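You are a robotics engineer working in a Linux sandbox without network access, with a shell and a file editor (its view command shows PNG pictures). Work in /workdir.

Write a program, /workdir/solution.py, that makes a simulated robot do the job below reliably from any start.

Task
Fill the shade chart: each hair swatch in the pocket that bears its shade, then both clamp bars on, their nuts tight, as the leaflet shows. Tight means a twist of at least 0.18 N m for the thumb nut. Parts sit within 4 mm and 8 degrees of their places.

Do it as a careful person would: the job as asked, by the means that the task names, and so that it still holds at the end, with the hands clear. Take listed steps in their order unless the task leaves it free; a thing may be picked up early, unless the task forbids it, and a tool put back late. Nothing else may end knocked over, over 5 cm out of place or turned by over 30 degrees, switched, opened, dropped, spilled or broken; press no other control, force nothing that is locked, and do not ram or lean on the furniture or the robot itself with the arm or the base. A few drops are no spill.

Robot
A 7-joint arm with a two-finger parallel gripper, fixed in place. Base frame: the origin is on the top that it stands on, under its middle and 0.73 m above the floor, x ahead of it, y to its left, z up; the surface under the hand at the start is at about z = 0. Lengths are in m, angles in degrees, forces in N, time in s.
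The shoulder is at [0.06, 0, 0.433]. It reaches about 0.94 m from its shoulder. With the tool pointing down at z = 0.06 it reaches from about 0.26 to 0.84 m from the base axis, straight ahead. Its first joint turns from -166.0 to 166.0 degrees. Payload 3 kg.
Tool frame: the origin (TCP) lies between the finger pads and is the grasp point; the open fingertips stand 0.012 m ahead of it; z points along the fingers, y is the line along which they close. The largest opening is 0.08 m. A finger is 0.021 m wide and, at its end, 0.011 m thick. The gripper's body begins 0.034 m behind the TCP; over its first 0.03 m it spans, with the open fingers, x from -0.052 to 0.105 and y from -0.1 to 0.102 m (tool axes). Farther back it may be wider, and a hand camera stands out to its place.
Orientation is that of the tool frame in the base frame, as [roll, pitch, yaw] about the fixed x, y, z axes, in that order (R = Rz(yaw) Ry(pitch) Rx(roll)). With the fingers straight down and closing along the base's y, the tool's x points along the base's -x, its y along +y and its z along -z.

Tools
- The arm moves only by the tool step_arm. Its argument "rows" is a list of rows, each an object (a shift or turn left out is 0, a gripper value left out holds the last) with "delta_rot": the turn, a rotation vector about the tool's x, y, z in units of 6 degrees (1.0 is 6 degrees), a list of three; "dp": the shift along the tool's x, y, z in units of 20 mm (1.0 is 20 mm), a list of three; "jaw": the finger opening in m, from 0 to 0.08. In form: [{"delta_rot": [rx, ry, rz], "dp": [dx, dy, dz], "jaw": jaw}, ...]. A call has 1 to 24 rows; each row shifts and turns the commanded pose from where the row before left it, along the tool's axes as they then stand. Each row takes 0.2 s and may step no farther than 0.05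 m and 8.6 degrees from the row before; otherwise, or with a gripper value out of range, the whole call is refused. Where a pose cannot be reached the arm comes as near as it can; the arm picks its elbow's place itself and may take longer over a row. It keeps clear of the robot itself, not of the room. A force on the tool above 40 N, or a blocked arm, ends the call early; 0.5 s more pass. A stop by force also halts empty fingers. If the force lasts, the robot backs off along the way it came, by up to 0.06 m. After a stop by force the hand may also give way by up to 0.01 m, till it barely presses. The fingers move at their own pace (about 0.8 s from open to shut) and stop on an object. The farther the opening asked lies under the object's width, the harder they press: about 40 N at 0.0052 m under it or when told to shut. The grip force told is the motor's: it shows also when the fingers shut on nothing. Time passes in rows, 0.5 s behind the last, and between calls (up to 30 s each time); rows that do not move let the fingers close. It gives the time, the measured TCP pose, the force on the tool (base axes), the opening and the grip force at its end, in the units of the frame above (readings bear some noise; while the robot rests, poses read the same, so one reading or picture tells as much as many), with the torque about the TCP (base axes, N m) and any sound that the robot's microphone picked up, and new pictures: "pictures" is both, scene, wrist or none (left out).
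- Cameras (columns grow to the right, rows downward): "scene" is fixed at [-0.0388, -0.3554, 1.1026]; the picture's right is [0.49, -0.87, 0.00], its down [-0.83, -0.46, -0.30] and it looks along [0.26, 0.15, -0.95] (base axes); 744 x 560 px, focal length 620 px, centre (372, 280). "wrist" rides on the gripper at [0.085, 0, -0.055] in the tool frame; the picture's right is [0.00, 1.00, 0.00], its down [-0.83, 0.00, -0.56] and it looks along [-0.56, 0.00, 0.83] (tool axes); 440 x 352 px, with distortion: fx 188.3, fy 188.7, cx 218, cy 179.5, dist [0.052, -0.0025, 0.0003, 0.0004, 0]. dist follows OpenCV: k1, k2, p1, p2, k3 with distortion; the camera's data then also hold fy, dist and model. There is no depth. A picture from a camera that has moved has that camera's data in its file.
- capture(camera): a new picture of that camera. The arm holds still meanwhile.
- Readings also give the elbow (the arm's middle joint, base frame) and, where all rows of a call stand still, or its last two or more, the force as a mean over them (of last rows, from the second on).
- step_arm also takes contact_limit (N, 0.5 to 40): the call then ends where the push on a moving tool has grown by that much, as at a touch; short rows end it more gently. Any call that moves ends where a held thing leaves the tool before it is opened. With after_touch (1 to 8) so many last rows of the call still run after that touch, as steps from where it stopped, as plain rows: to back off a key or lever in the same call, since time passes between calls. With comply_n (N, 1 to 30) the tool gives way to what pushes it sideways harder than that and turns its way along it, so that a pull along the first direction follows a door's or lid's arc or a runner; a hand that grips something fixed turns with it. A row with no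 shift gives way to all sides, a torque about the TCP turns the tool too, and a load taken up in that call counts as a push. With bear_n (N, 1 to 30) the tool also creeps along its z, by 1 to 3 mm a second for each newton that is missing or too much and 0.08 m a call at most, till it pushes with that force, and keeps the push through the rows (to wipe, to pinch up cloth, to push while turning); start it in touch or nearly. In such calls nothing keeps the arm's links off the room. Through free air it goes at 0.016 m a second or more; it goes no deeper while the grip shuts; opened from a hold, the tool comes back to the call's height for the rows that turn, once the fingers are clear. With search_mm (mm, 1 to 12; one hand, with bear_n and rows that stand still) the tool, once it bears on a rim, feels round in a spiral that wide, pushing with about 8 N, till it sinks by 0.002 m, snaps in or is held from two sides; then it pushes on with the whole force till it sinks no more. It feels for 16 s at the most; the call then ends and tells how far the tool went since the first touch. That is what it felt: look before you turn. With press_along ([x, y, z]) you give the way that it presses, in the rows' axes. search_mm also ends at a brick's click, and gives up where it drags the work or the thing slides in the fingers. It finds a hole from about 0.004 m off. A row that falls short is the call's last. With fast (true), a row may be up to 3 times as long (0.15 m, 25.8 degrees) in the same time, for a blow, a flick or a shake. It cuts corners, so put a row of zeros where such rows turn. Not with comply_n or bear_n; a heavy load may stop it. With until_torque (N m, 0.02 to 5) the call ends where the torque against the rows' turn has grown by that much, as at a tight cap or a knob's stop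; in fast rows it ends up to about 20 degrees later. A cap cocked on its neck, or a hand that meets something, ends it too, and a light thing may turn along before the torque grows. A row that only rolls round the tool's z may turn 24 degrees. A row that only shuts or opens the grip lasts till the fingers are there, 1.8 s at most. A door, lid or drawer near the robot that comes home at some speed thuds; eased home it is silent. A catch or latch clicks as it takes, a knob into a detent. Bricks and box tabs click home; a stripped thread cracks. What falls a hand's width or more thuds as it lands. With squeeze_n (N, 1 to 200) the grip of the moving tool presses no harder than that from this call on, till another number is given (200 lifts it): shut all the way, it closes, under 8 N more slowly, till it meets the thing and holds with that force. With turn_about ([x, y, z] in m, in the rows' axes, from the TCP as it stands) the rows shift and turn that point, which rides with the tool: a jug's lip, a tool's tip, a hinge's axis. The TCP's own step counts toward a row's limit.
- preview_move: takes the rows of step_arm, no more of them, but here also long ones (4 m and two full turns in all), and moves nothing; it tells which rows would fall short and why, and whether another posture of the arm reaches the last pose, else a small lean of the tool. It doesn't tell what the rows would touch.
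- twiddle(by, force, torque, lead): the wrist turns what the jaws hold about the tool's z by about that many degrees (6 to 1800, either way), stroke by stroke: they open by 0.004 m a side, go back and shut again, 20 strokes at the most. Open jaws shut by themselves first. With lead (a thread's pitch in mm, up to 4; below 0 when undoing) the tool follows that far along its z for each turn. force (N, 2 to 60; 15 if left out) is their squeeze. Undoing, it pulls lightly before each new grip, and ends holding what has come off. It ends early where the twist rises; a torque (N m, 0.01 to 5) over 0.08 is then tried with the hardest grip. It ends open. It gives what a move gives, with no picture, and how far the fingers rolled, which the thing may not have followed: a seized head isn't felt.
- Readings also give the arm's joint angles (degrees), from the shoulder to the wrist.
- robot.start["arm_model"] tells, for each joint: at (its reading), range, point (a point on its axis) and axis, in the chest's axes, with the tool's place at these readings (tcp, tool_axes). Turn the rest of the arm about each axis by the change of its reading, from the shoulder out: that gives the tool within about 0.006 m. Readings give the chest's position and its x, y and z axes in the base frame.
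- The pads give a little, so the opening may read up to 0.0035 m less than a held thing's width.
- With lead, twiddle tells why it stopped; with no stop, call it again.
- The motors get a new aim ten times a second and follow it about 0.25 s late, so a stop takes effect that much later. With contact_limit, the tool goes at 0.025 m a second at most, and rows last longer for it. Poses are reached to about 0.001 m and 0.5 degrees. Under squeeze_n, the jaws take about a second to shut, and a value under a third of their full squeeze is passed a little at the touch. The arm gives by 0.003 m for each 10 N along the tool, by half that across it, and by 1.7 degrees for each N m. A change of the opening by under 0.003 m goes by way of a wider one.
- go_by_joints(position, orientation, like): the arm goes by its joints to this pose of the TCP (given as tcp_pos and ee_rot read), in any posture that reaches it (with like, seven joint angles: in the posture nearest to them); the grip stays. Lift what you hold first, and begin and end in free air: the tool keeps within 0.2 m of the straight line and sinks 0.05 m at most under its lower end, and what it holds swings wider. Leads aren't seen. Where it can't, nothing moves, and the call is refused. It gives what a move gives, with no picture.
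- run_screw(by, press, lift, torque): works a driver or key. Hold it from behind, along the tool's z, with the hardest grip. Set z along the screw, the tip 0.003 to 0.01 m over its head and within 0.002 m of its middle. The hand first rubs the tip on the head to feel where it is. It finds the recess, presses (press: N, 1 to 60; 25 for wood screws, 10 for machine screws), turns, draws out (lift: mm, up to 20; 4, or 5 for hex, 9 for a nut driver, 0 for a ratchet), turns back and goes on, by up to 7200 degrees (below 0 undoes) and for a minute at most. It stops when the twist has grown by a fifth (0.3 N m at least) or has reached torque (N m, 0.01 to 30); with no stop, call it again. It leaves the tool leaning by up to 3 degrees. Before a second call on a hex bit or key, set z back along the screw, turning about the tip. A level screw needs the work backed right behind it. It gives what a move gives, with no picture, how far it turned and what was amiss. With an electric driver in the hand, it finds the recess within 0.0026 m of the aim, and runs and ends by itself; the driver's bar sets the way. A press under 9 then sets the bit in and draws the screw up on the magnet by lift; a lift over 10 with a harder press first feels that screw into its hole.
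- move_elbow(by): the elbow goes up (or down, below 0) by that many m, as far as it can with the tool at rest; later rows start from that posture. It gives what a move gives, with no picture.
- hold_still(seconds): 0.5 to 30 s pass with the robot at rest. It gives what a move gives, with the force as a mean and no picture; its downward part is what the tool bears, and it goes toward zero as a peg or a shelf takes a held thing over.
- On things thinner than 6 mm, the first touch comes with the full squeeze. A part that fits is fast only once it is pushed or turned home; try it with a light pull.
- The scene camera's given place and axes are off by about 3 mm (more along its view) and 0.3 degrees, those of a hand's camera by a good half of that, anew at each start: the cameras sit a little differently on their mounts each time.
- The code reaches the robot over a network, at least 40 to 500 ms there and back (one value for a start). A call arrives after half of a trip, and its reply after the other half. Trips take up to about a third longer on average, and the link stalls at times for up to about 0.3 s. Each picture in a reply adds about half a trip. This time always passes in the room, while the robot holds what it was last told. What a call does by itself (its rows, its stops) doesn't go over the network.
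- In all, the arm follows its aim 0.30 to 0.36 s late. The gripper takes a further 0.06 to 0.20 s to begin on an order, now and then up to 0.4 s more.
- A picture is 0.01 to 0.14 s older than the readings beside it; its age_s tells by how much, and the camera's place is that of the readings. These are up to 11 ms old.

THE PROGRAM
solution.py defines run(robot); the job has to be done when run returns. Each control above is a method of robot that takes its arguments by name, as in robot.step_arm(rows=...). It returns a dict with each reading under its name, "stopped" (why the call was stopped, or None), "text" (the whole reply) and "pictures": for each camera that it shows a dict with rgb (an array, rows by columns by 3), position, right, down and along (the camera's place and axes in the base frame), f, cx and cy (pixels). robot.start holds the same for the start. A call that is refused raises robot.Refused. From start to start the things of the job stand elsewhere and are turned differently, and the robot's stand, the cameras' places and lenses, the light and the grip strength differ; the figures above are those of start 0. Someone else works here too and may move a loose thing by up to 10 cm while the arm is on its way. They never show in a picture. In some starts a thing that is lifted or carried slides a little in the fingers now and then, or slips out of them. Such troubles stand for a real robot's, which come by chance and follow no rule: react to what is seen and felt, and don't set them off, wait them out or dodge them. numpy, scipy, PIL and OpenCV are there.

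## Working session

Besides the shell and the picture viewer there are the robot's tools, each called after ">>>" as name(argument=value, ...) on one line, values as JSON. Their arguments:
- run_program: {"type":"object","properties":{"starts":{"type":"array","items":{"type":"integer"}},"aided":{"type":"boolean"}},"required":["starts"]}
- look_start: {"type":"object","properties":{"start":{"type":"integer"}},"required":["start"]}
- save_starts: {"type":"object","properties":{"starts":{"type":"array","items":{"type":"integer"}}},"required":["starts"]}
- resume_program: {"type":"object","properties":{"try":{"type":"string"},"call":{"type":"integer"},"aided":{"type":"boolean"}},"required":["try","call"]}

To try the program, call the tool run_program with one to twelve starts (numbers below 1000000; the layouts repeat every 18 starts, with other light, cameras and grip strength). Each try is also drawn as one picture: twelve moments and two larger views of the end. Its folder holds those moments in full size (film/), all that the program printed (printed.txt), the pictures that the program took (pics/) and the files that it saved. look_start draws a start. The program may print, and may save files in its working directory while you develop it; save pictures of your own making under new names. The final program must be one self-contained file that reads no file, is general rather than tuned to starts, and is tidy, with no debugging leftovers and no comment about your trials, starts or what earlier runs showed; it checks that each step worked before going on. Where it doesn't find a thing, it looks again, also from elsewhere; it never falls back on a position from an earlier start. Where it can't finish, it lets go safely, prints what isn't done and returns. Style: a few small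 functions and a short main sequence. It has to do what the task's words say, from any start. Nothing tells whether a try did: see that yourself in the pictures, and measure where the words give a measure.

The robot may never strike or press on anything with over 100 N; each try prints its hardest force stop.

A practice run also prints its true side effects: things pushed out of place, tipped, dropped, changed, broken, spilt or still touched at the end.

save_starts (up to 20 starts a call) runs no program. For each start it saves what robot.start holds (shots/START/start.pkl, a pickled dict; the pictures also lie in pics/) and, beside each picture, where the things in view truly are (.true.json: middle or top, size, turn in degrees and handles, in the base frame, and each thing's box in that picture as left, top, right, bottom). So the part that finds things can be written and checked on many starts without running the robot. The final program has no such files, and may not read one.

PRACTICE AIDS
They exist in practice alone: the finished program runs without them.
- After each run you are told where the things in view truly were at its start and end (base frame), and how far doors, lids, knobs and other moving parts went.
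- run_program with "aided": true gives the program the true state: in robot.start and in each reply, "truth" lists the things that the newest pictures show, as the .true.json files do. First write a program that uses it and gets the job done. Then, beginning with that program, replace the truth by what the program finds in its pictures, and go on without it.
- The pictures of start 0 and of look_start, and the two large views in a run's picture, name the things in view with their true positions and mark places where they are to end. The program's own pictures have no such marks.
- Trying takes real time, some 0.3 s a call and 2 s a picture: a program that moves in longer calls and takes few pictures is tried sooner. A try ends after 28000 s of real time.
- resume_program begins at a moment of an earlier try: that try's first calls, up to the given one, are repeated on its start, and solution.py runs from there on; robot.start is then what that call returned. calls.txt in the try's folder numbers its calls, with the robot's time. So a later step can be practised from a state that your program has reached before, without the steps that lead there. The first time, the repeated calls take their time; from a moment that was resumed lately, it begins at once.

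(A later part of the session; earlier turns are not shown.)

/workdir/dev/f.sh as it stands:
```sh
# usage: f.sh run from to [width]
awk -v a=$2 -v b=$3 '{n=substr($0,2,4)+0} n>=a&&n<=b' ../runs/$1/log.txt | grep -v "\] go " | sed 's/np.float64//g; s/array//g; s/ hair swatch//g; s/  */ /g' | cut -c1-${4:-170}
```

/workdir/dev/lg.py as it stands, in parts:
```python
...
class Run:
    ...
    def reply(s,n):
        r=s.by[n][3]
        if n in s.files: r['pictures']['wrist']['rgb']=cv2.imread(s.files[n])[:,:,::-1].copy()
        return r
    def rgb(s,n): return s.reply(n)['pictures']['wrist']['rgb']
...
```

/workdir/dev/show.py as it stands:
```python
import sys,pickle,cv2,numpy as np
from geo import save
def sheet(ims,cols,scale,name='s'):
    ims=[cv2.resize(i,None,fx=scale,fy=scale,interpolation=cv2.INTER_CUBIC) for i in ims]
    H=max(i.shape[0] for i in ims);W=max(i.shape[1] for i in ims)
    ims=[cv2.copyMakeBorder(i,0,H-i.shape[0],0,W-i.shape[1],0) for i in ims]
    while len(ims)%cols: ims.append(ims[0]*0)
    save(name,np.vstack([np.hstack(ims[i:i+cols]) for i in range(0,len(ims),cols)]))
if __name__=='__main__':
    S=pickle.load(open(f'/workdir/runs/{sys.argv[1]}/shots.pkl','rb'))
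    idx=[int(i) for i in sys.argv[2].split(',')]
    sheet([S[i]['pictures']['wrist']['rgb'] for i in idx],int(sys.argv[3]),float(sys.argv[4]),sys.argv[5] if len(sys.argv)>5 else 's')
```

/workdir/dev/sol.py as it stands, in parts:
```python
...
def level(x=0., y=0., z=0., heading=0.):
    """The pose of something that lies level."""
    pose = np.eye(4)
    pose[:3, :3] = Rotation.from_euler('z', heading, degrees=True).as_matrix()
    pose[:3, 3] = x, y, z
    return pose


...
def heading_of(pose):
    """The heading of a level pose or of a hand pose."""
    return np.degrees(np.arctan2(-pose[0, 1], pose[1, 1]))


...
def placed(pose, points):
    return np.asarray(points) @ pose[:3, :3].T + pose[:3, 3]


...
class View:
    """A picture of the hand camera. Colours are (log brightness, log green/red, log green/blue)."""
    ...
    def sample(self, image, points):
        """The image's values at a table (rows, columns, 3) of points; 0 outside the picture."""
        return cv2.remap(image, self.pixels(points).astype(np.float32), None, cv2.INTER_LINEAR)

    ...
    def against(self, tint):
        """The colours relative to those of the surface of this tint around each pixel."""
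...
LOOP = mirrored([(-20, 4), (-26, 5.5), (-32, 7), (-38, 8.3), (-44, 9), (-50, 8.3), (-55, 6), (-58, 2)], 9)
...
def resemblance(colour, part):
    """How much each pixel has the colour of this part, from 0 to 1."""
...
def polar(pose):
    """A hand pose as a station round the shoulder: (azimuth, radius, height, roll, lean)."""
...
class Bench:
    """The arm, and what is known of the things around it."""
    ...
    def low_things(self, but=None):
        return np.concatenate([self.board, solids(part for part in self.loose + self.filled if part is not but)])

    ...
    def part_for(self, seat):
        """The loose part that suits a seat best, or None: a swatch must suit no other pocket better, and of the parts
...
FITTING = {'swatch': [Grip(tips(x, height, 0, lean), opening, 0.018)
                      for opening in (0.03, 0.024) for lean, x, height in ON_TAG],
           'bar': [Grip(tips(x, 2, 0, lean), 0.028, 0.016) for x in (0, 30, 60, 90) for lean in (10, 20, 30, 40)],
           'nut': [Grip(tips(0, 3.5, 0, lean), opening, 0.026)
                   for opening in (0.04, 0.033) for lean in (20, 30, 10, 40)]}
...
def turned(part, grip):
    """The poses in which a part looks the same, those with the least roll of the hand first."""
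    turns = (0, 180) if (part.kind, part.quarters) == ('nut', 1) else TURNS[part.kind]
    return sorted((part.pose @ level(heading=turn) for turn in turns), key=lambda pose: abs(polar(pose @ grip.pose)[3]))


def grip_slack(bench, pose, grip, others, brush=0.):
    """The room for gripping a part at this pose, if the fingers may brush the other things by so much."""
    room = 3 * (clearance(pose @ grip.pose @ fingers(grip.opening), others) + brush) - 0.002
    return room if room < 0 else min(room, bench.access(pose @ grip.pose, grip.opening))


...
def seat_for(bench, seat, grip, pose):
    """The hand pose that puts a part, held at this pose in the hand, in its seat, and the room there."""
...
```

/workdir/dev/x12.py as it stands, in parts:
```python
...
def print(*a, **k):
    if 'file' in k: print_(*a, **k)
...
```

>>> run_program(starts=[66,67,68,69,70,71,44,43], aided=true)

```text
start 66: the program ran to its end; ended at 1399 s after 699 calls; force stops 0; side effects: none; picture: runs/033_start66/film.png
truly, at the start (base frame, m): black hair swatch middle [0.397, 0.151, 0.009], turned -98.0 degrees; brown hair swatch middle [0.354, -0.362, 0.009], turned -126.0 degrees; cream hair swatch middle [0.05, -0.304, 0.009], turned -97.0 degrees; grey hair swatch middle [0.288, -0.534, 0.009], turned -80.0 degrees; orange hair swatch middle [0.431, 0.222, 0.009], turned -91.0 degrees; red hair swatch middle [0.206, -0.491, 0.009], turned -115.0 degrees; pink hair swatch middle [0.235, 0.117, 0.009], turned -94.0 degrees; purple hair swatch middle [0.298, -0.403, 0.009], turned -128.0 degrees; blue hair swatch middle [0.38, 0.347, 0.009], turned -126.0 degrees; teal hair swatch middle [0.292, 0.329, 0.009], turned -76.0 degrees; green hair swatch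 middle [0.124, -0.402, 0.009], turned -118.0 degrees; clamp bar middle [0.358, 0.119, 0.006], turned -10.0 degrees; clamp bar middle [0.28, -0.31, 0.006], turned -10.0 degrees; thumb nut middle [0.499, 0.158, 0.009], turned -114.0 degrees; thumb nut middle [0.397, -0.44, 0.009], turned -91.0 degrees; leaflet middle [0.593, -0.145, 0.133], turned -100.0 degrees
truly, at the end (base frame, m): black hair swatch middle [0.353, 0.015, 0.019], turned -102.0 degrees; brown hair swatch middle [0.347, -0.023, 0.019], turned -100.0 degrees; gold hair swatch middle [0.34, -0.059, 0.019], turned -102.0 degrees; cream hair swatch middle [0.326, -0.136, 0.019], turned -98.0 degrees; grey hair swatch middle [0.319, -0.174, 0.019], turned -98.0 degrees; orange hair swatch middle [0.313, -0.21, 0.019], turned -101.0 degrees; red hair swatch middle [0.25, 0.034, 0.019], turned -103.0 degrees; pink hair swatch middle [0.243, -0.004, 0.019], turned -100.0 degrees; purple hair swatch middle [0.236, -0.042, 0.019], turned -100.0 degrees; blue hair swatch middle [0.222, -0.117, 0.019], turned -99.0 degrees; teal hair swatch middle [0.215, -0.154, 0.019], turned -100.0 degrees; green hair swatch middle [0.209, -0.19, 0.019], turned -101.0 degrees; clamp bar middle [0.256, -0.084, 0.035], turned -100.0 degrees; clamp bar middle [0.36, -0.103, 0.035], turned 80.0 degrees; thumb nut middle [0.36, -0.103, 0.056], turned 161.0 degrees; thumb nut middle [0.257, -0.084, 0.056], turned -49.0 degrees

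start 67: the program ran to its end; ended at 1287 s after 636 calls; force stops 0; side effects: none; picture: runs/033_start67/film.png
truly, at the start (base frame, m): black hair swatch middle [0.403, 0.209, 0.009], turned -95.0 degrees; brown hair swatch middle [0.37, -0.327, 0.009], turned -99.0 degrees; gold hair swatch middle [0.181, 0.352, 0.009], turned -84.0 degrees; cream hair swatch middle [0.189, -0.247, 0.009], turned -89.0 degrees; grey hair swatch middle [0.364, -0.457, 0.009], turned -133.0 degrees; orange hair swatch middle [0.452, 0.299, 0.009], turned -79.0 degrees; red hair swatch middle [0.13, -0.397, 0.009], turned -124.0 degrees; pink hair swatch middle [0.302, 0.268, 0.009], turned -112.0 degrees; purple hair swatch middle [0.248, -0.397, 0.009], turned -122.0 degrees; blue hair swatch middle [0.458, 0.38, 0.009], turned -122.0 degrees; teal hair swatch middle [0.315, 0.42, 0.009], turned -117.0 degrees; green hair swatch middle [0.105, -0.284, 0.009], turned -72.0 degrees; clamp bar middle [0.358, 0.19, 0.006], turned -10.0 degrees; clamp bar middle [0.28, -0.239, 0.006], turned -10.0 degrees; thumb nut middle [0.502, 0.252, 0.009], turned -110.0 degrees; thumb nut middle [0.475, -0.346, 0.009], turned -111.0 degrees
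truly, at the end (base frame, m): black hair swatch middle [0.353, 0.084, 0.019], turned -99.0 degrees; brown hair swatch middle [0.346, 0.047, 0.019], turned -100.0 degrees; gold hair swatch middle [0.34, 0.01, 0.019], turned -99.0 degrees; cream hair swatch middle [0.326, -0.064, 0.019], turned -102.0 degrees; grey hair swatch middle [0.319, -0.103, 0.019], turned -98.0 degrees; orange hair swatch middle [0.312, -0.139, 0.019], turned -100.0 degrees; red hair swatch middle [0.25, 0.103, 0.019], turned -99.0 degrees; pink hair swatch middle [0.243, 0.067, 0.019], turned -100.0 degrees; purple hair swatch middle [0.237, 0.03, 0.019], turned -102.0 degrees; blue hair swatch middle [0.222, -0.047, 0.019], turned -98.0 degrees; teal hair swatch middle [0.216, -0.082, 0.019], turned -101.0 degrees; green hair swatch middle [0.209, -0.12, 0.019], turned -100.0 degrees; clamp bar middle [0.257, -0.013, 0.035], turned -100.0 degrees; clamp bar middle [0.36, -0.032, 0.035], turned 79.0 degrees; thumb nut middle [0.36, -0.032, 0.056], turned 147.0 degrees; thumb nut middle [0.257, -0.013, 0.056], turned -82.0 degrees

start 68: the program ran to its end; ended at 2341 s after 1080 calls; force stops 1, the hardest at 45 N; side effects: none; picture: runs/033_start68/film.png
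truly, at the start (base frame, m): black hair swatch middle [0.441, 0.209, 0.009], turned -77.0 degrees; brown hair swatch middle [0.315, -0.278, 0.009], turned -106.0 degrees; cream hair swatch middle [0.152, -0.27, 0.009], turned -95.0 degrees; grey hair swatch middle [0.327, -0.432, 0.009], turned -72.0 degrees; orange hair swatch middle [0.515, 0.286, 0.009], turned -59.0 degrees; red hair swatch middle [0.111, -0.41, 0.009], turned -81.0 degrees; pink hair swatch middle [0.317, 0.268, 0.009], turned -142.0 degrees; purple hair swatch middle [0.267, -0.377, 0.009], turned -94.0 degrees; blue hair swatch middle [0.474, 0.375, 0.009], turned -105.0 degrees; green hair swatch middle [0.177, -0.343, 0.009], turned -92.0 degrees; clamp bar middle [0.353, 0.172, 0.006], turned -8.0 degrees; clamp bar middle [0.28, -0.239, 0.006], turned -10.0 degrees; thumb nut middle [0.528, 0.196, 0.009], turned -77.0 degrees; thumb nut middle [0.374, -0.363, 0.009], turned -112.0 degrees; leaflet middle [0.593, -0.075, 0.133], turned -100.0 degrees
truly, at the end (base frame, m): black hair swatch middle [0.334, 0.081, 0.019], turned -102.0 degrees; brown hair swatch middle [0.346, 0.048, 0.019], turned -100.0 degrees; gold hair swatch middle [0.339, 0.009, 0.019], turned -98.0 degrees; cream hair swatch middle [0.326, -0.064, 0.019], turned -101.0 degrees; grey hair swatch middle [0.319, -0.102, 0.019], turned -100.0 degrees; orange hair swatch middle [0.312, -0.139, 0.019], turned -101.0 degrees; red hair swatch middle [0.25, 0.105, 0.019], turned -103.0 degrees; pink hair swatch middle [0.243, 0.066, 0.019], turned -100.0 degrees; purple hair swatch middle [0.237, 0.03, 0.019], turned -101.0 degrees; blue hair swatch middle [0.223, -0.046, 0.019], turned -100.0 degrees; teal hair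 swatch middle [0.216, -0.083, 0.019], turned -101.0 degrees; green hair swatch middle [0.209, -0.12, 0.019], turned -100.0 degrees; clamp bar middle [0.257, -0.013, 0.035], turned -101.0 degrees; clamp bar middle [0.359, -0.033, 0.035], turned 80.0 degrees; thumb nut middle [0.36, -0.032, 0.056], turned -32.0 degrees; thumb nut middle [0.257, -0.013, 0.056], turned -79.0 degrees

start 69: the program ran to its end; ended at 1826 s after 862 calls; force stops 0; side effects: none; picture: runs/033_start69/film.png
truly, at the start (base frame, m): black hair swatch middle [0.403, 0.08, 0.009], turned -120.0 degrees; brown hair swatch middle [0.231, -0.272, 0.009], turned -120.0 degrees; cream hair swatch middle [0.151, -0.312, 0.009], turned -95.0 degrees; grey hair swatch middle [0.319, -0.535, 0.009], turned -89.0 degrees; orange hair swatch middle [0.421, 0.19, 0.009], turned -115.0 degrees; red hair swatch middle [0.07, -0.456, 0.009], turned -97.0 degrees; pink hair swatch middle [0.199, 0.165, 0.009], turned -73.0 degrees; purple hair swatch middle [0.417, -0.453, 0.009], turned -110.0 degrees; blue hair swatch middle [0.455, 0.287, 0.009], turned -73.0 degrees; teal hair swatch middle [0.239, 0.331, 0.009], turned -95.0 degrees; green hair swatch middle [0.204, -0.47, 0.009], turned -71.0 degrees; clamp bar middle [0.358, 0.119, 0.006], turned -10.0 degrees; clamp bar middle [0.279, -0.31, 0.006], turned -10.0 degrees; thumb nut middle [0.555, 0.149, 0.009], turned -135.0 degrees; thumb nut middle [0.467, -0.404, 0.009], turned -99.0 degrees; leaflet middle [0.593, -0.145, 0.133], turned -100.0 degrees
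truly, at the end (base frame, m): black hair swatch middle [0.353, 0.014, 0.019], turned -100.0 degrees; brown hair swatch middle [0.346, -0.024, 0.019], turned -99.0 degrees; gold hair swatch middle [0.339, -0.061, 0.019], turned -99.0 degrees; cream hair swatch middle [0.326, -0.136, 0.019], turned -98.0 degrees; grey hair swatch middle [0.319, -0.173, 0.019], turned -99.0 degrees; orange hair swatch middle [0.312, -0.209, 0.019], turned -102.0 degrees; red hair swatch middle [0.25, 0.034, 0.019], turned -101.0 degrees; pink hair swatch middle [0.243, -0.004, 0.019], turned -99.0 degrees; purple hair swatch middle [0.237, -0.041, 0.019], turned -102.0 degrees; blue hair swatch middle [0.223, -0.117, 0.019], turned -99.0 degrees; teal hair swatch middle [0.215, -0.154, 0.019], turned -100.0 degrees; green hair swatch middle [0.209, -0.192, 0.019], turned -98.0 degrees; clamp bar middle [0.257, -0.084, 0.035], turned -100.0 degrees; clamp bar middle [0.359, -0.102, 0.035], turned -100.0 degrees; thumb nut middle [0.257, -0.084, 0.056], turned 134.0 degrees; thumb nut middle [0.36, -0.103, 0.056], turned -34.0 degrees

start 70: the program ran to its end; ended at 1657 s after 856 calls; force stops 0; side effects: none; picture: runs/033_start70/film.png
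truly, at the start (base frame, m): black hair swatch middle [0.237, 0.416, 0.009], turned -49.0 degrees; brown hair swatch middle [0.498, -0.018, 0.009], turned -84.0 degrees; cream hair swatch middle [0.308, -0.164, 0.009], turned -26.0 degrees; grey hair swatch middle [0.608, -0.144, 0.009], turned -33.0 degrees; orange hair swatch middle [0.099, 0.421, 0.009], turned -47.0 degrees; red hair swatch middle [0.429, -0.267, 0.009], turned -82.0 degrees; purple hair swatch middle [0.526, -0.106, 0.009], turned -56.0 degrees; blue hair swatch middle [0.093, 0.532, 0.009], turned -66.0 degrees; green hair swatch middle [0.4, -0.197, 0.009], turned -80.0 degrees; clamp bar middle [0.169, 0.337, 0.006], turned 35.0 degrees; clamp bar middle [0.417, -0.021, 0.006], turned 35.0 degrees; thumb nut middle [0.215, 0.487, 0.009], turned -76.0 degrees; thumb nut middle [0.59, -0.022, 0.009], turned -18.0 degrees; leaflet middle [0.514, 0.329, 0.133], turned -56.0 degrees
truly, at the end (base frame, m): black hair swatch middle [0.24, 0.26, 0.019], turned -55.0 degrees; brown hair swatch middle [0.261, 0.228, 0.019], turned -54.0 degrees; gold hair swatch middle [0.283, 0.197, 0.019], turned -53.0 degrees; cream hair swatch middle [0.326, 0.136, 0.019], turned -56.0 degrees; grey hair swatch middle [0.348, 0.103, 0.019], turned -53.0 degrees; orange hair swatch middle [0.369, 0.072, 0.019], turned -55.0 degrees; red hair swatch middle [0.153, 0.2, 0.019], turned -56.0 degrees; pink hair swatch middle [0.174, 0.169, 0.019], turned -56.0 degrees; purple hair swatch middle [0.196, 0.138, 0.019], turned -56.0 degrees; blue hair swatch middle [0.24, 0.075, 0.019], turned -55.0 degrees; teal hair swatch middle [0.26, 0.045, 0.019], turned -58.0 degrees; green hair swatch middle [0.283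, 0.013, 0.019], turned -56.0 degrees; clamp bar middle [0.241, 0.122, 0.035], turned -55.0 degrees; clamp bar middle [0.328, 0.182, 0.035], turned -55.0 degrees; thumb nut middle [0.327, 0.182, 0.056], turned -147.0 degrees; thumb nut middle [0.241, 0.122, 0.056], turned 15.0 degrees

start 71: the program ran to its end; ended at 1973 s after 951 calls; force stops 0; side effects: none; picture: runs/033_start71/film.png
truly, at the start (base frame, m): black hair swatch middle [0.444, 0.155, 0.009], turned -131.0 degrees; brown hair swatch middle [0.327, -0.345, 0.009], turned -94.0 degrees; cream hair swatch middle [0.22, -0.341, 0.009], turned -135.0 degrees; grey hair swatch middle [0.298, -0.504, 0.009], turned -133.0 degrees; orange hair swatch middle [0.37, 0.239, 0.009], turned -93.0 degrees; red hair swatch middle [0.101, -0.38, 0.009], turned -96.0 degrees; purple hair swatch middle [0.28, -0.428, 0.009], turned -101.0 degrees; blue hair swatch middle [0.457, 0.32, 0.009], turned -112.0 degrees; green hair swatch middle [0.158, -0.452, 0.009], turned -119.0 degrees; clamp bar middle [0.358, 0.119, 0.006], turned -10.0 degrees; clamp bar middle [0.279, -0.31, 0.006], turned -10.0 degrees; thumb nut middle [0.49, 0.215, 0.009], turned -74.0 degrees; thumb nut middle [0.372, -0.445, 0.009], turned -133.0 degrees; leaflet middle [0.593, -0.145, 0.133], turned -100.0 degrees
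truly, at the end (base frame, m): black hair swatch middle [0.353, 0.013, 0.019], turned -98.0 degrees; brown hair swatch middle [0.346, -0.024, 0.019], turned -100.0 degrees; gold hair swatch middle [0.339, -0.061, 0.019], turned -100.0 degrees; cream hair swatch middle [0.326, -0.135, 0.019], turned -100.0 degrees; grey hair swatch middle [0.319, -0.173, 0.019], turned -98.0 degrees; orange hair swatch middle [0.312, -0.21, 0.019], turned -101.0 degrees; red hair swatch middle [0.25, 0.034, 0.019], turned -102.0 degrees; pink hair swatch middle [0.243, -0.004, 0.019], turned -100.0 degrees; purple hair swatch middle [0.236, -0.041, 0.019], turned -100.0 degrees; blue hair swatch middle [0.223, -0.117, 0.019], turned -100.0 degrees; teal hair swatch middle [0.216, -0.153, 0.019], turned -100.0 degrees; green hair swatch middle [0.209, -0.191, 0.019], turned -100.0 degrees; clamp bar middle [0.36, -0.103, 0.035], turned -100.0 degrees; clamp bar middle [0.257, -0.085, 0.035], turned -100.0 degrees; thumb nut middle [0.36, -0.103, 0.056], turned -177.0 degrees; thumb nut middle [0.257, -0.084, 0.056], turned -140.0 degrees

start 44: the program ran to its end; ended at 1548 s after 690 calls; force stops 0; side effects: none; picture: runs/033_start44/film.png
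truly, at the start (base frame, m): black hair swatch middle [0.455, 0.203, 0.009], turned -84.0 degrees; brown hair swatch middle [0.3, -0.291, 0.009], turned -119.0 degrees; gold hair swatch middle [0.133, 0.296, 0.009], turned -108.0 degrees; cream hair swatch middle [0.174, -0.271, 0.009], turned -77.0 degrees; grey hair swatch middle [0.436, -0.424, 0.009], turned -122.0 degrees; orange hair swatch middle [0.376, 0.288, 0.009], turned -87.0 degrees; red hair swatch middle [0.259, -0.46, 0.009], turned -81.0 degrees; pink hair swatch middle [0.258, 0.256, 0.009], turned -126.0 degrees; purple hair swatch middle [0.319, -0.211, 0.009], turned -110.0 degrees; blue hair swatch middle [0.471, 0.382, 0.009], turned -98.0 degrees; teal hair swatch middle [0.273, 0.415, 0.009], turned -106.0 degrees; green hair swatch middle [0.119, -0.347, 0.009], turned -74.0 degrees; clamp bar middle [0.358, 0.19, 0.006], turned -10.0 degrees; clamp bar middle [0.28, -0.239, 0.006], turned -10.0 degrees; thumb nut middle [0.55, 0.238, 0.009], turned -87.0 degrees; thumb nut middle [0.484, -0.348, 0.009], turned -111.0 degrees
truly, at the end (base frame, m): black hair swatch middle [0.353, 0.086, 0.019], turned -102.0 degrees; brown hair swatch middle [0.346, 0.047, 0.019], turned -98.0 degrees; gold hair swatch middle [0.34, 0.009, 0.019], turned -99.0 degrees; cream hair swatch middle [0.326, -0.065, 0.019], turned -101.0 degrees; grey hair swatch middle [0.319, -0.103, 0.019], turned -98.0 degrees; orange hair swatch middle [0.493, 0.017, 0.013], turned 85.0 degrees; red hair swatch middle [0.259, -0.46, 0.009], turned -81.0 degrees; pink hair swatch middle [0.258, 0.256, 0.009], turned -126.0 degrees; purple hair swatch middle [0.319, -0.211, 0.009], turned -110.0 degrees; blue hair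 swatch middle [0.471, 0.382, 0.009], turned -98.0 degrees; teal hair swatch middle [0.273, 0.415, 0.009], turned -106.0 degrees; clamp bar middle [0.358, 0.19, 0.006], turned -10.0 degrees; clamp bar middle [0.28, -0.239, 0.006], turned -10.0 degrees; thumb nut middle [0.55, 0.238, 0.009], turned -87.0 degrees; thumb nut middle [0.484, -0.348, 0.009], turned -111.0 degrees; leaflet middle [0.589, -0.072, 0.133], turned -100.0 degrees

start 43: the program ran to its end; ended at 2270 s after 1008 calls; force stops 0; side effects: none; picture: runs/033_start43/film.png
truly, at the start (base frame, m): black hair swatch middle [0.39, 0.161, 0.009], turned -83.0 degrees; brown hair swatch middle [0.321, -0.359, 0.009], turned -106.0 degrees; gold hair swatch middle [0.159, 0.267, 0.009], turned -94.0 degrees; cream hair swatch middle [0.144, -0.244, 0.009], turned -104.0 degrees; grey hair swatch middle [0.264, -0.536, 0.009], turned -83.0 degrees; orange hair swatch middle [0.456, 0.241, 0.009], turned -119.0 degrees; pink hair swatch middle [0.219, 0.189, 0.009], turned -118.0 degrees; purple hair swatch middle [0.282, -0.42, 0.009], turned -120.0 degrees; blue hair swatch middle [0.423, 0.327, 0.009], turned -72.0 degrees; teal hair swatch middle [0.237, 0.303, 0.009], turned -127.0 degrees; green hair swatch middle [0.089, -0.365, 0.009], turned -58.0 degrees; clamp bar middle [0.351, 0.107, 0.006], turned -7.0 degrees; clamp bar middle [0.28, -0.31, 0.006], turned -10.0 degrees; thumb nut middle [0.521, 0.144, 0.009], turned -96.0 degrees; thumb nut middle [0.388, -0.454, 0.009], turned -135.0 degrees; leaflet middle [0.593, -0.145, 0.133], turned -100.0 degrees
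truly, at the end (base frame, m): black hair swatch middle [0.353, 0.014, 0.019], turned -99.0 degrees; brown hair swatch middle [0.347, -0.023, 0.019], turned -100.0 degrees; gold hair swatch middle [0.339, -0.061, 0.019], turned -99.0 degrees; cream hair swatch middle [0.326, -0.136, 0.019], turned -100.0 degrees; grey hair swatch middle [0.319, -0.174, 0.019], turned -98.0 degrees; orange hair swatch middle [0.312, -0.209, 0.019], turned -103.0 degrees; red hair swatch middle [0.25, 0.033, 0.019], turned -101.0 degrees; pink hair swatch middle [0.243, -0.004, 0.019], turned -100.0 degrees; purple hair swatch middle [0.236, -0.041, 0.019], turned -100.0 degrees; blue hair swatch middle [0.223, -0.117, 0.019], turned -100.0 degrees; teal hair swatch middle [0.216, -0.153, 0.019], turned -101.0 degrees; green hair swatch middle [0.209, -0.191, 0.019], turned -99.0 degrees; clamp bar middle [0.361, -0.102, 0.035], turned -100.0 degrees; clamp bar middle [0.31, -0.344, 0.006], turned -24.0 degrees; thumb nut middle [0.521, 0.144, 0.009], turned -96.0 degrees; leaflet middle [0.593, -0.145, 0.133], turned -100.0 degrees
```

```bash
cd /workdir/dev; for r in 68 44 43; do echo == $r; grep -n "SETBACK\|DROP\|Error\|gone" ../runs/033_start$r/log.txt | cut -d: -f2- | cut -c1-130; done; grep -c DROP ../runs/033_*/log.txt
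```

```text
== 68
[  64  127.3] DROP 11 19
[  65  132.6] SETBACK swatch 2 it has slipped out of the fingers
[ 116  249.5] SETBACK in recover swatch 2 the fingers closed to 0 mm
[ 183  404.8] SETBACK in recover swatch 2 the fingers closed to 0 mm
[ 271  611.3] SETBACK in recover swatch 2 the fingers closed to 0 mm
[ 361  817.8] SETBACK in recover swatch 2 the fingers closed to 0 mm
[ 388  863.5] DROP 11 16
[ 389  868.3] SETBACK swatch 4 it has slipped out of the fingers
[ 481 1074.1] SETBACK swatch 2 it is not to be seen
[ 537 1201.3] SETBACK in recover swatch 2 the fingers closed to 0 mm
[ 800 1739.5] gone []
[ 808 1759.6] SETBACK far bar the fingers met something on the way down
[ 830 1805.9] DROP 10 20
[ 831 1811.2] SETBACK near bar it has slipped out of the fingers
[ 934 2029.0] DROP 17 24
[ 936 2037.6] SETBACK far nut it has slipped out of the fingers
[1007 2179.7] DROP 16 22
[1008 2185.6] SETBACK near nut it has slipped out of the fingers
== 44
[ 166  351.9] DROP 11 23
[ 167  357.8] SETBACK swatch 6 it has slipped out of the fingers
[ 192  408.0] SETBACK in recover swatch 6 there is no room for the fingers where it has fallen
[ 231  491.4] SETBACK in recover swatch 6 there is no room for the fingers where it has fallen
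[ 286  613.8] SETBACK in recover swatch 6 there is no room for the fingers where it has fallen
[ 340  740.0] SETBACK in recover swatch 6 there is no room for the fingers where it has fallen
[ 340  740.0] SETBACK swatch 6 it is not to be seen
[ 366  807.2] SETBACK in recover swatch 6 there is no room for the fingers where it has fallen
[ 407  896.3] SETBACK in recover swatch 6 there is no room for the fingers where it has fallen
[ 461 1016.0] SETBACK in recover swatch 6 there is no room for the fingers where it has fallen
[ 515 1141.0] SETBACK in recover swatch 6 there is no room for the fingers where it has fallen
[ 515 1141.0] SETBACK swatch 6 it is not to be seen
[ 542 1208.5] SETBACK in recover swatch 6 there is no room for the fingers where it has fallen
[ 581 1299.3] SETBACK in recover swatch 6 there is no room for the fingers where it has fallen
[ 635 1422.3] SETBACK in recover swatch 6 there is no room for the fingers where it has fallen
[ 690 1547.5] SETBACK in recover swatch 6 there is no room for the fingers where it has fallen
[ 690 1547.5] SETBACK swatch 6 it is not to be seen
    if seat.setbacks > 3: raise KeyError('stuck')
KeyError: 'stuck'
== 43
[  53  114.0] DROP 15 20
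[  55  119.0] SETBACK swatch 2 it has slipped out of the fingers
[ 108  237.4] DROP 9 19
[ 109  243.1] SETBACK swatch 4 it has slipped out of the fingers
[ 246  555.1] DROP 7 14
[ 247  559.9] SETBACK swatch 8 it has slipped out of the fingers
[ 270  611.8] DROP 10 22
[ 271  618.1] SETBACK swatch 9 it has slipped out of the fingers
[ 353  800.2] DROP 12 24
[ 354  807.1] SETBACK swatch 11 it has slipped out of the fingers
[ 446 1011.8] SETBACK swatch 8 it does not lie where it was seen
[ 486 1101.5] SETBACK in recover swatch 8 the fingers closed to 0 mm
[ 593 1357.1] SETBACK swatch 8 it has slipped out of the fingers
[ 681 1551.4] gone []
[ 706 1604.6] DROP 13 22
[ 707 1610.9] SETBACK near bar it has slipped out of the fingers
[ 824 1867.9] SETBACK near bar it cannot be brought to lie ready
[ 935 2115.8] SETBACK near bar it cannot be brought to lie ready
[1008 2270.1] SETBACK near bar it cannot be brought to lie ready
    if seat.setbacks > 3: raise KeyError('stuck')
KeyError: 'stuck'
../runs/033_start43/log.txt:6
../runs/033_start44/log.txt:1
../runs/033_start66/log.txt:7
../runs/033_start67/log.txt:4
../runs/033_start68/log.txt:5
../runs/033_start69/log.txt:5
../runs/033_start70/log.txt:2
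../runs/033_start71/log.txt:7
```

```bash
cd /workdir/dev; sh f.sh 033_start68 60 190 140| grep -v PREVIEW; sh f.sh 033_start68 481 560 140 | grep -v PREVIEW | head -24;  echo; sh f.sh 033_start43 700 830 140 | grep -v PREVIEW | head -40; python - <<'E'
from lg import *
R=Run('033_start68');print([n for n in R.files if 60<n<120 or 780<n<802])
R=Run('033_start43');print([n for n in R.files if 705<n<790])
R=Run('033_start44');print([n for n in R.files if 165<n<195])
E
```

```text
[ 63 127.3] gripped 0.0166
[ 63 127.3] slide 1.8 ('brown', ([ 0.5, -0.1]), (1.4))
[ 64 127.3] DROP 11 19
[ 65 132.6] SETBACK swatch 2 it has slipped out of the fingers
[ 65 132.6] RECOVER swatch 2 1
[ 89 183.9] stray swatch 2 0.4024 [364.96 30.2 18.64] -126.0661 ('black', ([ -6.8, -51.7]), (-115.1))
[ 97 200.4] stray swatch 2 0.4143 [409.72 99.27 5.85] 62.0866 ('black', ([24. , 24.6]), (73.1))
[ 97 200.4] stray swatch 2 0.3774 [371.63 40.77 40.7 ] -125.6296 ('black', ([ -2.3, -40. ]), (-114.6))
[ 104 217.1] stray swatch 2 0.4133 [406.83 100.75 8.54] 68.2173 ('black', ([20.9, 25.5]), (79.2))
[ 104 217.1] stray swatch 2 0.3646 [367.69 48.52 46.84] -136.648 ('black', ([ -7.6, -33.2]), (-125.6))
[ 111 235.2] stray swatch 2 0.4098 [404.13 97.09 5.98] 71.391 ('black', ([18.9, 21.4]), (82.4))
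[ 111 235.2] fetch 422 [-42. 0. 22.31] [10.86 0.34 0.03 86.17 17.99]
[ 115 248.1] gripped 0.0002
[ 116 249.5] SETBACK in recover swatch 2 the fingers closed to 0 mm
[ 154 327.5] stray swatch 2 0.4569 [314.26 55.78 49.08] -74.3182 ('black', ([-35.4, -37.5]), (-72.3))
[ 162 345.4] stray swatch 2 0.3527 [323.34 58.18 41.04] -61.286 ('black', ([-26.4, -34.8]), (-59.3))
[ 162 345.4] stray swatch 2 0.3693 [370.61 32.09 17.88] -118.3074 ('black', ([ 21.7, -59.2]), (-116.3))
[ 168 362.9] stray swatch 2 0.3762 [402.13 96.07 9.05] 68.9233 ('black', ([51. , 5.8]), (70.9))
[ 168 362.9] stray swatch 2 0.3546 [353.79 -41.92 33.18] 142.8499 ('brown', ([-82.3, 8.3]), (173.8))
[ 176 384.7] stray swatch 2 0.325 [333.95 -81.59 16.12] -157.1315 ('brown', ([-78.8, -35.9]), (-126.1))
[ 176 384.7] fetch 422 [-42. 0. 22.31] [ 9.9 0.33 0.03 94.02 15.52]
[ 182 402.9] gripped 0.0002
[ 183 404.8] SETBACK in recover swatch 2 the fingers closed to 0 mm
[ 184 406.3] UNWIND [ 7.3 24.3 -2.2 152. -82.6 14.9 -16.6] [(9.868024586692895), -8, 0, 152, 0, 36, 0]
[ 481 1074.1] sits 0.8756 0.8756
[ 481 1074.1] ===== swatch 2
[ 481 1074.1] SETBACK swatch 2 it is not to be seen
[ 481 1074.1] RECOVER swatch 2 2
[ 506 1125.9] stray swatch 2 0.5251 [317.61 58.48 47.2 ] -70.4018 ('black', ([-32.2, -34.7]), (-68.4))
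[ 514 1142.4] stray swatch 2 0.3665 [320.44 57.8 43.09] -67.3176 ('black', ([-29.3, -35.3]), (-65.3))
[ 514 1142.4] stray swatch 2 0.3781 [333.44 -86.12 14.27] -147.9843 ('grey', ([-16.5, 18.1]), (-138.0))
[ 522 1160.9] stray swatch 2 0.3634 [334.16 -79.87 15.98] -159.536 ('grey', ([-16.9, 24.4]), (-149.5))
[ 522 1160.9] stray swatch 2 0.3502 [317.77 58.36 46.42] -68.7652 ('black', ([-32. , -34.8]), (-66.8))
[ 530 1183.1] stray swatch 2 0.3437 [331.38 65.42 45.07] -45.3826 ('black', ([-18.7, -27.3]), (-43.4))
[ 530 1183.1] fetch 14 [ 0. 0. 14.] [ 14.44 0.27 0.05 -81.76 -40.44]
[ 536 1199.8] gripped 0.0
[ 537 1201.3] SETBACK in recover swatch 2 the fingers closed to 0 mm

[ 705 1604.6] gripped 0.015
[ 705 1604.6] slide -1.1 ('clamp bar', ([-0.4, -0.2]), (-0.7))
[ 706 1604.6] DROP 13 22
[ 707 1610.9] SETBACK near bar it has slipped out of the fingers
[ 707 1610.9] RECOVER near bar 1
[ 733 1665.5] stray near bar 0.8565 [ 270.54 -215.06 17.65] 104.2185 ('clamp bar', ([-3.2, -0.7]), (-179.8))
[ 741 1683.5] stray near bar 0.8855 [ 270.3 -214.57 19.3 ] 103.9444 ('clamp bar', ([-3.7, -0.8]), (179.9))
[ 741 1683.5] fetch 14 [30. 0. 13.] [-48.37 0.33 0.03 -27.69 7.98]
[ 747 1700.5] gripped 0.0153
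[ 763 1735.1] RECOVERED near bar (0, ('clamp bar', ([ 2.3, -1.4]), (-0.0)))
[ 763 1735.1] ===== near bar
[ 766 1749.6] seen bar [ 313.93 -344.27] -23.75 0.9991 ('clamp bar', ([ 0. , -0.3]), (0.2))
[ 766 1749.6] move bar 1 True
[ 772 1760.3] gripped 0.0155
[ 778 1774.0] seen bar [ 310.5 -344.13] -24.15 0.9992 ('clamp bar', ([0.5, 0.1]), (-0.1))
[ 778 1774.0] move bar 1 True
[ 784 1784.6] gripped 0.0154
[ 790 1798.7] seen bar [ 309.79 -342.71] -24.25 0.9997 ('clamp bar', ([-0.3, 0.2]), (-0.3))
[ 790 1798.7] move bar 1 True
[ 796 1809.2] gripped 0.0155
[ 802 1823.0] seen bar [ 309.81 -344.21] -24.2 0.9996 ('clamp bar', ([-0.1, -0.3]), (-0.2))
[ 802 1823.0] move bar 1 True
[ 808 1833.4] gripped 0.0153
[ 814 1847.1] seen bar [ 308.55 -345.12] -23.9 0.9995 ('clamp bar', ([-0.4, -0.3]), (0.1))
[ 814 1847.1] move bar 1 True
[ 820 1857.7] gripped 0.0157
[ 824 1867.9] SETBACK near bar it cannot be brought to lie ready
[ 824 1867.9] RECOVER near bar 2
[63, 65, 67, 69, 71, 73, 75, 77, 79, 81, 83, 85, 87, 89, 91, 93, 95, 97, 99, 101, 104, 106, 108, 111, 115, 118, 785, 787, 789, 792, 795, 797, 799]
[707, 709, 711, 713, 715, 717, 719, 721, 723, 726, 729, 731, 733, 735, 737, 739, 741, 747, 753, 755, 757, 759, 761, 763, 766, 772, 778, 784]
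[167, 169, 171, 173, 175, 177, 179, 181, 183, 185, 187, 189, 191, 194]
```

```bash
cd /workdir/dev; python lg.py 033_start68 65,79,83,85,789,795 3 1; cp s1.png s2.png; python lg.py 033_start44 179,187,189,191 2 1; python - <<'E'
from lg import *
R=Run('033_start68')
for n in (65,79,83,85,118,789):
    print(n,[(t['name'][:5],t['centre'],t['yaw'],t['tilt']) for t in R.by[n][3]['truth'] if t['name'][:5] in('black','brown')])
for n,name,k,c in R.by.values():
    if '40 N (' in str(c.get('stopped')): print(n,c['tcp_pos'],c['stopped'][:40],k.get('contact_limit'))
E
sh f.sh 033_start68 555 600 140 | grep -v PREVIEW | head; grep "PREVIEW" ../runs/033_start43/log.txt | tail -3 | cut -c1-200
```

```text
65 [('black', [0.354, 0.085, 0.019], -101.0, 0), ('brown', [0.396, -0.077, 0.021], -121.0, 8)]
79 [('black', [0.354, 0.085, 0.019], -101.0, 0), ('brown', [0.396, -0.077, 0.021], -121.0, 8)]
83 [('black', [0.354, 0.085, 0.019], -101.0, 0), ('brown', [0.396, -0.077, 0.021], -121.0, 8)]
85 [('black', [0.354, 0.085, 0.019], -101.0, 0), ('brown', [0.396, -0.077, 0.021], -121.0, 8)]
118 [('black', [0.323, 0.093, 0.019], -92.0, 0), ('brown', [0.396, -0.077, 0.021], -121.0, 8)]
789 [('black', [0.334, 0.081, 0.019], -102.0, 0), ('brown', [0.346, 0.048, 0.019], -100.0, 0)]
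[ 589 1298.9] stray swatch 2 0.469 [314.99 58.06 47.09] -73.6439 ('black', ([-34.8, -35.2]), (-71.6))
[ 597 1317.6] stray swatch 2 0.3222 [323.45 55.88 37.83] -63.6038 ('black', ([-26.3, -37.1]), (-61.6))
[ 597 1317.6] stray swatch 2 0.3774 [370.83 28.74 18.14] -117.2668 ('gold', ([ 0.8, 24. ]), (-109.3))
```

View /workdir/dev/s2.png

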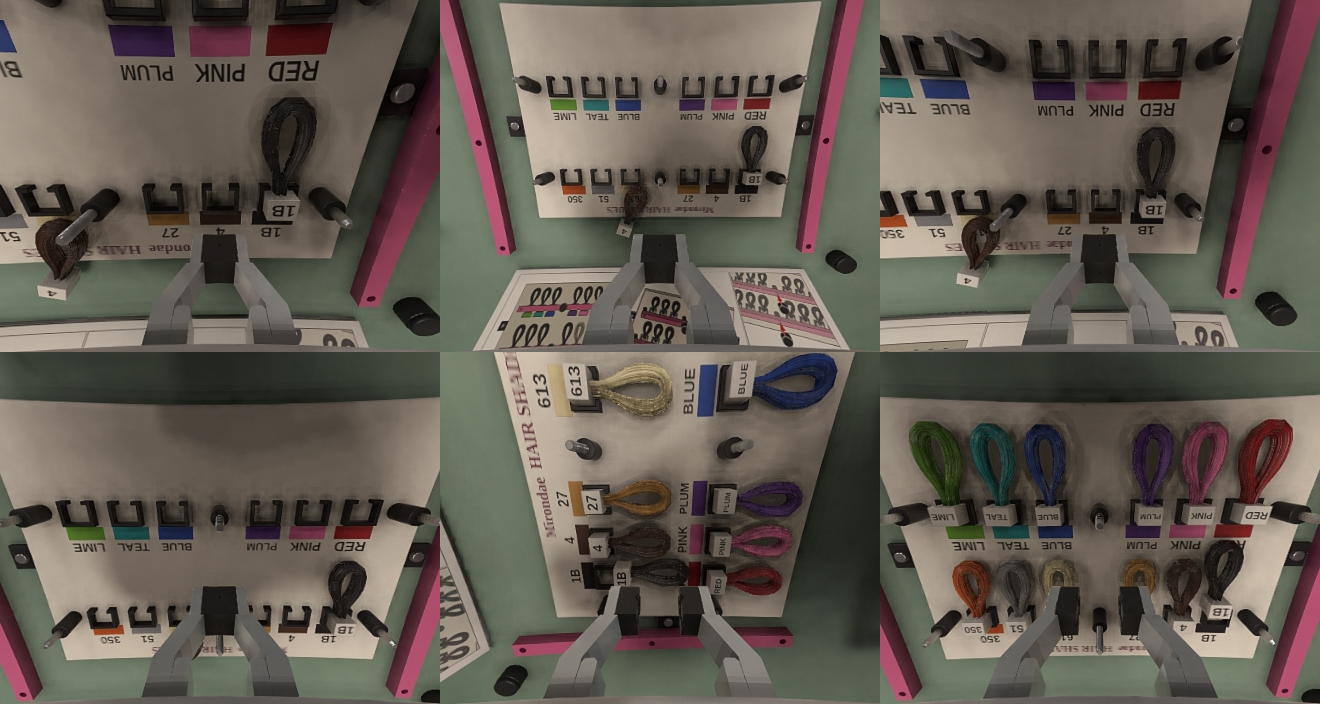

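View /workdir/dev/s1.png

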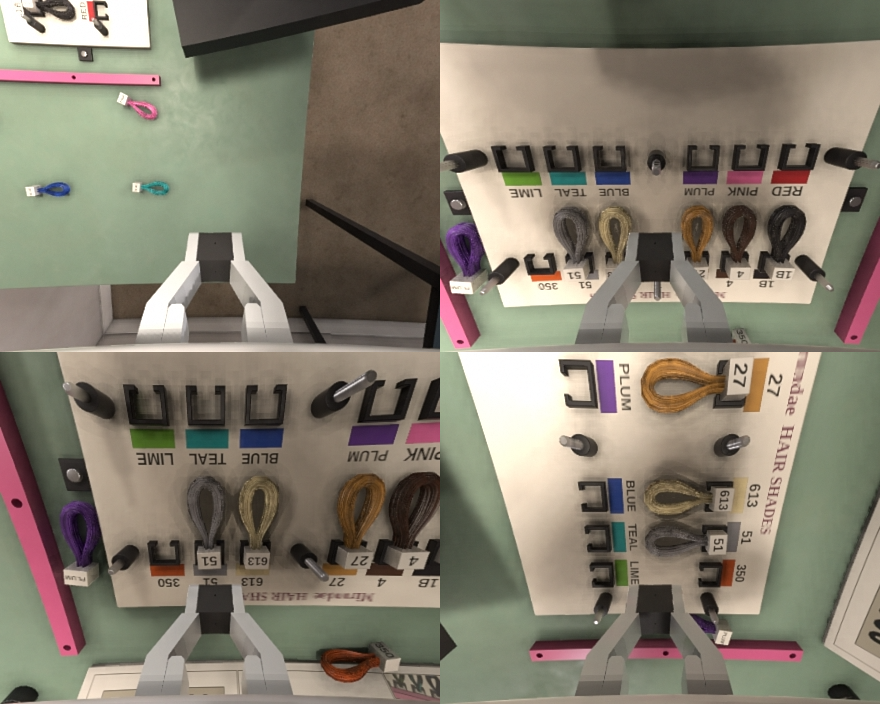

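```bash
cd /workdir/dev; cat lg.py | head -28; python - <<'E'
from lg import *
R=Run('033_start44');last=None
for n,name,k,c in R.by.values():
    for t in c.get('truth') or []:
        if 'leaflet' in t['name'] and (t['centre'],t['yaw'])!=last: last=(t['centre'],t['yaw']);print(n,last,t['tilt'],c['tcp_pos'])
print([t for t in R.by[189][3]['truth'] if 'orange' in t['name']])
from sol import *
B=R.bench;print(B['leaflet'][0][:3,3],B['chart'][:3,3])
R=Run('033_start43');B=R.bench
class F: start=R.reply(5) if 0 else None
b=Bench.__new__(Bench);b.__dict__.update(B)
mk=lambda d:(Seat if 'name' in d else Part)(**d)
b.loose,b.empty,b.filled=([mk(d) for d in B[k]] for k in('loose','empty','filled'));b.held=None
print([(p.kind,p.pose[:2,3].round(3),round(heading_of(p.pose))) for p in b.loose],len(b.shunned),[s.name for s in b.empty])
seat=[s for s in b.empty if s.kind=='bar'][0];part=b.part_for(seat)
for g in FITTING['bar']:
    print(round(g.pose[0,3],3),round(polar(g.pose)[4]),round(seat_for(b,seat,g,np.linalg.inv(g.pose))[1],4),[round(grip_slack(b,p,g,b.low_things(part)),4) for p in turned(part,g)])
E
```

```text
import pickle,glob,cv2,numpy as np,sys
from show import sheet
class Run:
    def __init__(s,name):
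        s.dir=glob.glob(f'/workdir/runs/{name}*')[0] if not name.startswith('/') else name
        d=pickle.load(open(s.dir+'/log.pkl','rb'));s.log=d['log'];s.bench=d['bench']
        files=sorted(glob.glob(s.dir+'/pics/*_wrist.png'),key=lambda f:int(f.split('/')[-1].split('_')[0]))
        P=[e for e in s.log if e[3].get('pictures') and 'wrist' in e[3]['pictures']]
        files=files[len(files)-len(P):]
        s.files={e[0]:f for e,f in zip(P,files)};s.by={e[0]:e for e in s.log}
    def reply(s,n):
        r=s.by[n][3]
        if n in s.files: r['pictures']['wrist']['rgb']=cv2.imread(s.files[n])[:,:,::-1].copy()
        return r
    def rgb(s,n): return s.reply(n)['pictures']['wrist']['rgb']
    def calls(s,a,b):
        for n,name,k,r in s.log:
            if a<=n<=b and name!='preview_move':
                print(n,r['clock'],name,len(k.get('rows',[])),{x:y for x,y in k.items() if x not in('rows','press_along')},r['tcp_pos'],r['ee_rot'],r['wrist_force'],r['ft_torque'],r['finger_gap'],r['gripper_force'],(r['stopped'] or '')[:60],[l for l in r['text'].split('\n') if not l.startswith(('clock','tcp','ee_','wrist','ft_','finger','gripper','joint','elbow','chest','stopped','picture','truth'))])

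def newleaf(B):
    import sol
    F=B['leaflet'][0].copy();F[:3,:3]/=np.linalg.norm(F[:3,:3],axis=0)
    return F@sol.level(z=-.1415)@sol.twist(turn=(0,-20,0))@sol.LEAFLET
if __name__=='__main__':
    R=Run(sys.argv[1])
    if sys.argv[2]=='calls': R.calls(int(sys.argv[3]),int(sys.argv[4]))
    elif sys.argv[2]=='list': print(list(R.files))
[{'name': 'orange hair swatch', 'centre': [0.493, 0.017, 0.013], 'size': [0.028, 0.07, 0.018], 'yaw': 85.0, 'tilt': 90, 'foot_top_z': [-0.005, 0.03]}]
[ 0.54 -0.07  0.13] [ 0.31 -0.02  0.  ]
[('nut', array([0.52, 0.14]), 0), ('nut', array([ 0.39, -0.45]), 85), ('bar', array([ 0.31, -0.34]), -24)] 2 ['near bar', 'far nut', 'near nut']
0.0 10 -1 [np.float64(0.006), np.float64(-0.012)]
0.0 20 -1 [np.float64(0.006), np.float64(-0.012)]
0.0 30 -1 [np.float64(0.006), np.float64(-0.012)]
0.0 40 0.0007 [np.float64(-0.0029), np.float64(-0.012)]
0.03 10 -1 [np.float64(0.006), np.float64(-0.0142)]
0.03 20 -1 [np.float64(0.006), np.float64(-0.0142)]
0.03 30 -1 [np.float64(0.006), np.float64(-0.0142)]
0.03 40 0.006 [np.float64(-0.0283), np.float64(-0.0142)]
0.06 10 -1 [np.float64(0.006), np.float64(-0.0166)]
0.06 20 -1 [np.float64(0.0048), np.float64(-0.0166)]
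0.06 30 -1 [np.float64(-0.0187), np.float64(-0.0166)]
0.06 40 0.006 [np.float64(-0.0534), np.float64(-0.0166)]
0.09 10 -1 [np.float64(-0.003), np.float64(-0.0194)]
0.09 20 0.0046 [np.float64(-0.0132), np.float64(-0.0194)]
0.09 30 0.006 [np.float64(-0.0436), np.float64(-0.0194)]
0.09 40 0.006 [np.float64(-0.0761), np.float64(-0.0194)]
```

```bash
cd /workdir/dev; cat > q22.py <<'E'
from lg import *
from sol import *
def load(name):
    R=Run(name);B=R.bench;b=Bench.__new__(Bench);b.__dict__.update(B)
    mk=lambda d:(Seat if 'name' in d else Part)(**d)
    b.loose,b.empty,b.filled=([mk(d) for d in B[k]] for k in('loose','empty','filled'));b.held=None
    return R,b
if __name__=='__main__':
    ims=[]
    for name,k,ns in (('033_start68',2,(73,79,83,89)),('024_start42',1,(63,65,75,81))):
        R,b=load(name);seat=[s for s in b.filled+b.empty if s.name==f'swatch {k}'][0];print(seat.colour)
        V=[View(R.reply(n),b.mount) for n in ns]
        ims+=[v.rgb.astype(np.uint8) for v in V]+[np.dstack([resemblance(v.against(b.tint),seat)*255]*3).astype(np.uint8) for v in V]
        for v,n in zip(V,ns):
            t=[t for t in R.by[n][3]['truth'] if t['name'].startswith(['black','brown'][k-1])]
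            if t: t=t[0];P=level(*t['centre'][:2],t['centre'][2]-.009,t['yaw']+90)@level(.028);print(np.percentile(v.sample(v.against(b.tint),placed(P,LOOP)[None])[0],[20,50,80],0).T.round(2).tolist())
    cv2.imwrite('s1.png',np.vstack([np.hstack(ims[i:i+4]) for i in range(0,16,4)])[:,:,::-1])
E
python q22.py
```

```text
[-0.68 -0.27 -0.02]
[[-0.69, -0.58, -0.49], [-0.37, -0.34, -0.32], [-0.02, 0.03, 0.05]]
[[-0.78, -0.53, -0.42], [-0.41, -0.37, -0.34], [-0.0, 0.05, 0.06]]
[[-1.15, -0.93, -0.44], [-0.42, -0.39, -0.37], [0.02, 0.03, 0.05]]
[[-0.98, -0.76, -0.65], [-0.41, -0.39, -0.35], [0.01, 0.04, 0.05]]
[-0.92 -0.15 -0.06]
[[-1.07, -0.96, -0.63], [-0.23, -0.19, -0.17], [-0.11, -0.08, -0.06]]
[[-0.77, -0.64, 0.34], [-0.17, -0.15, -0.13], [-0.1, -0.09, -0.07]]
[[-0.68, -0.46, -0.22], [-0.21, -0.19, -0.17], [-0.12, -0.11, -0.07]]
[[-0.52, -0.44, -0.27], [-0.22, -0.19, -0.16], [-0.1, -0.09, -0.08]]
```

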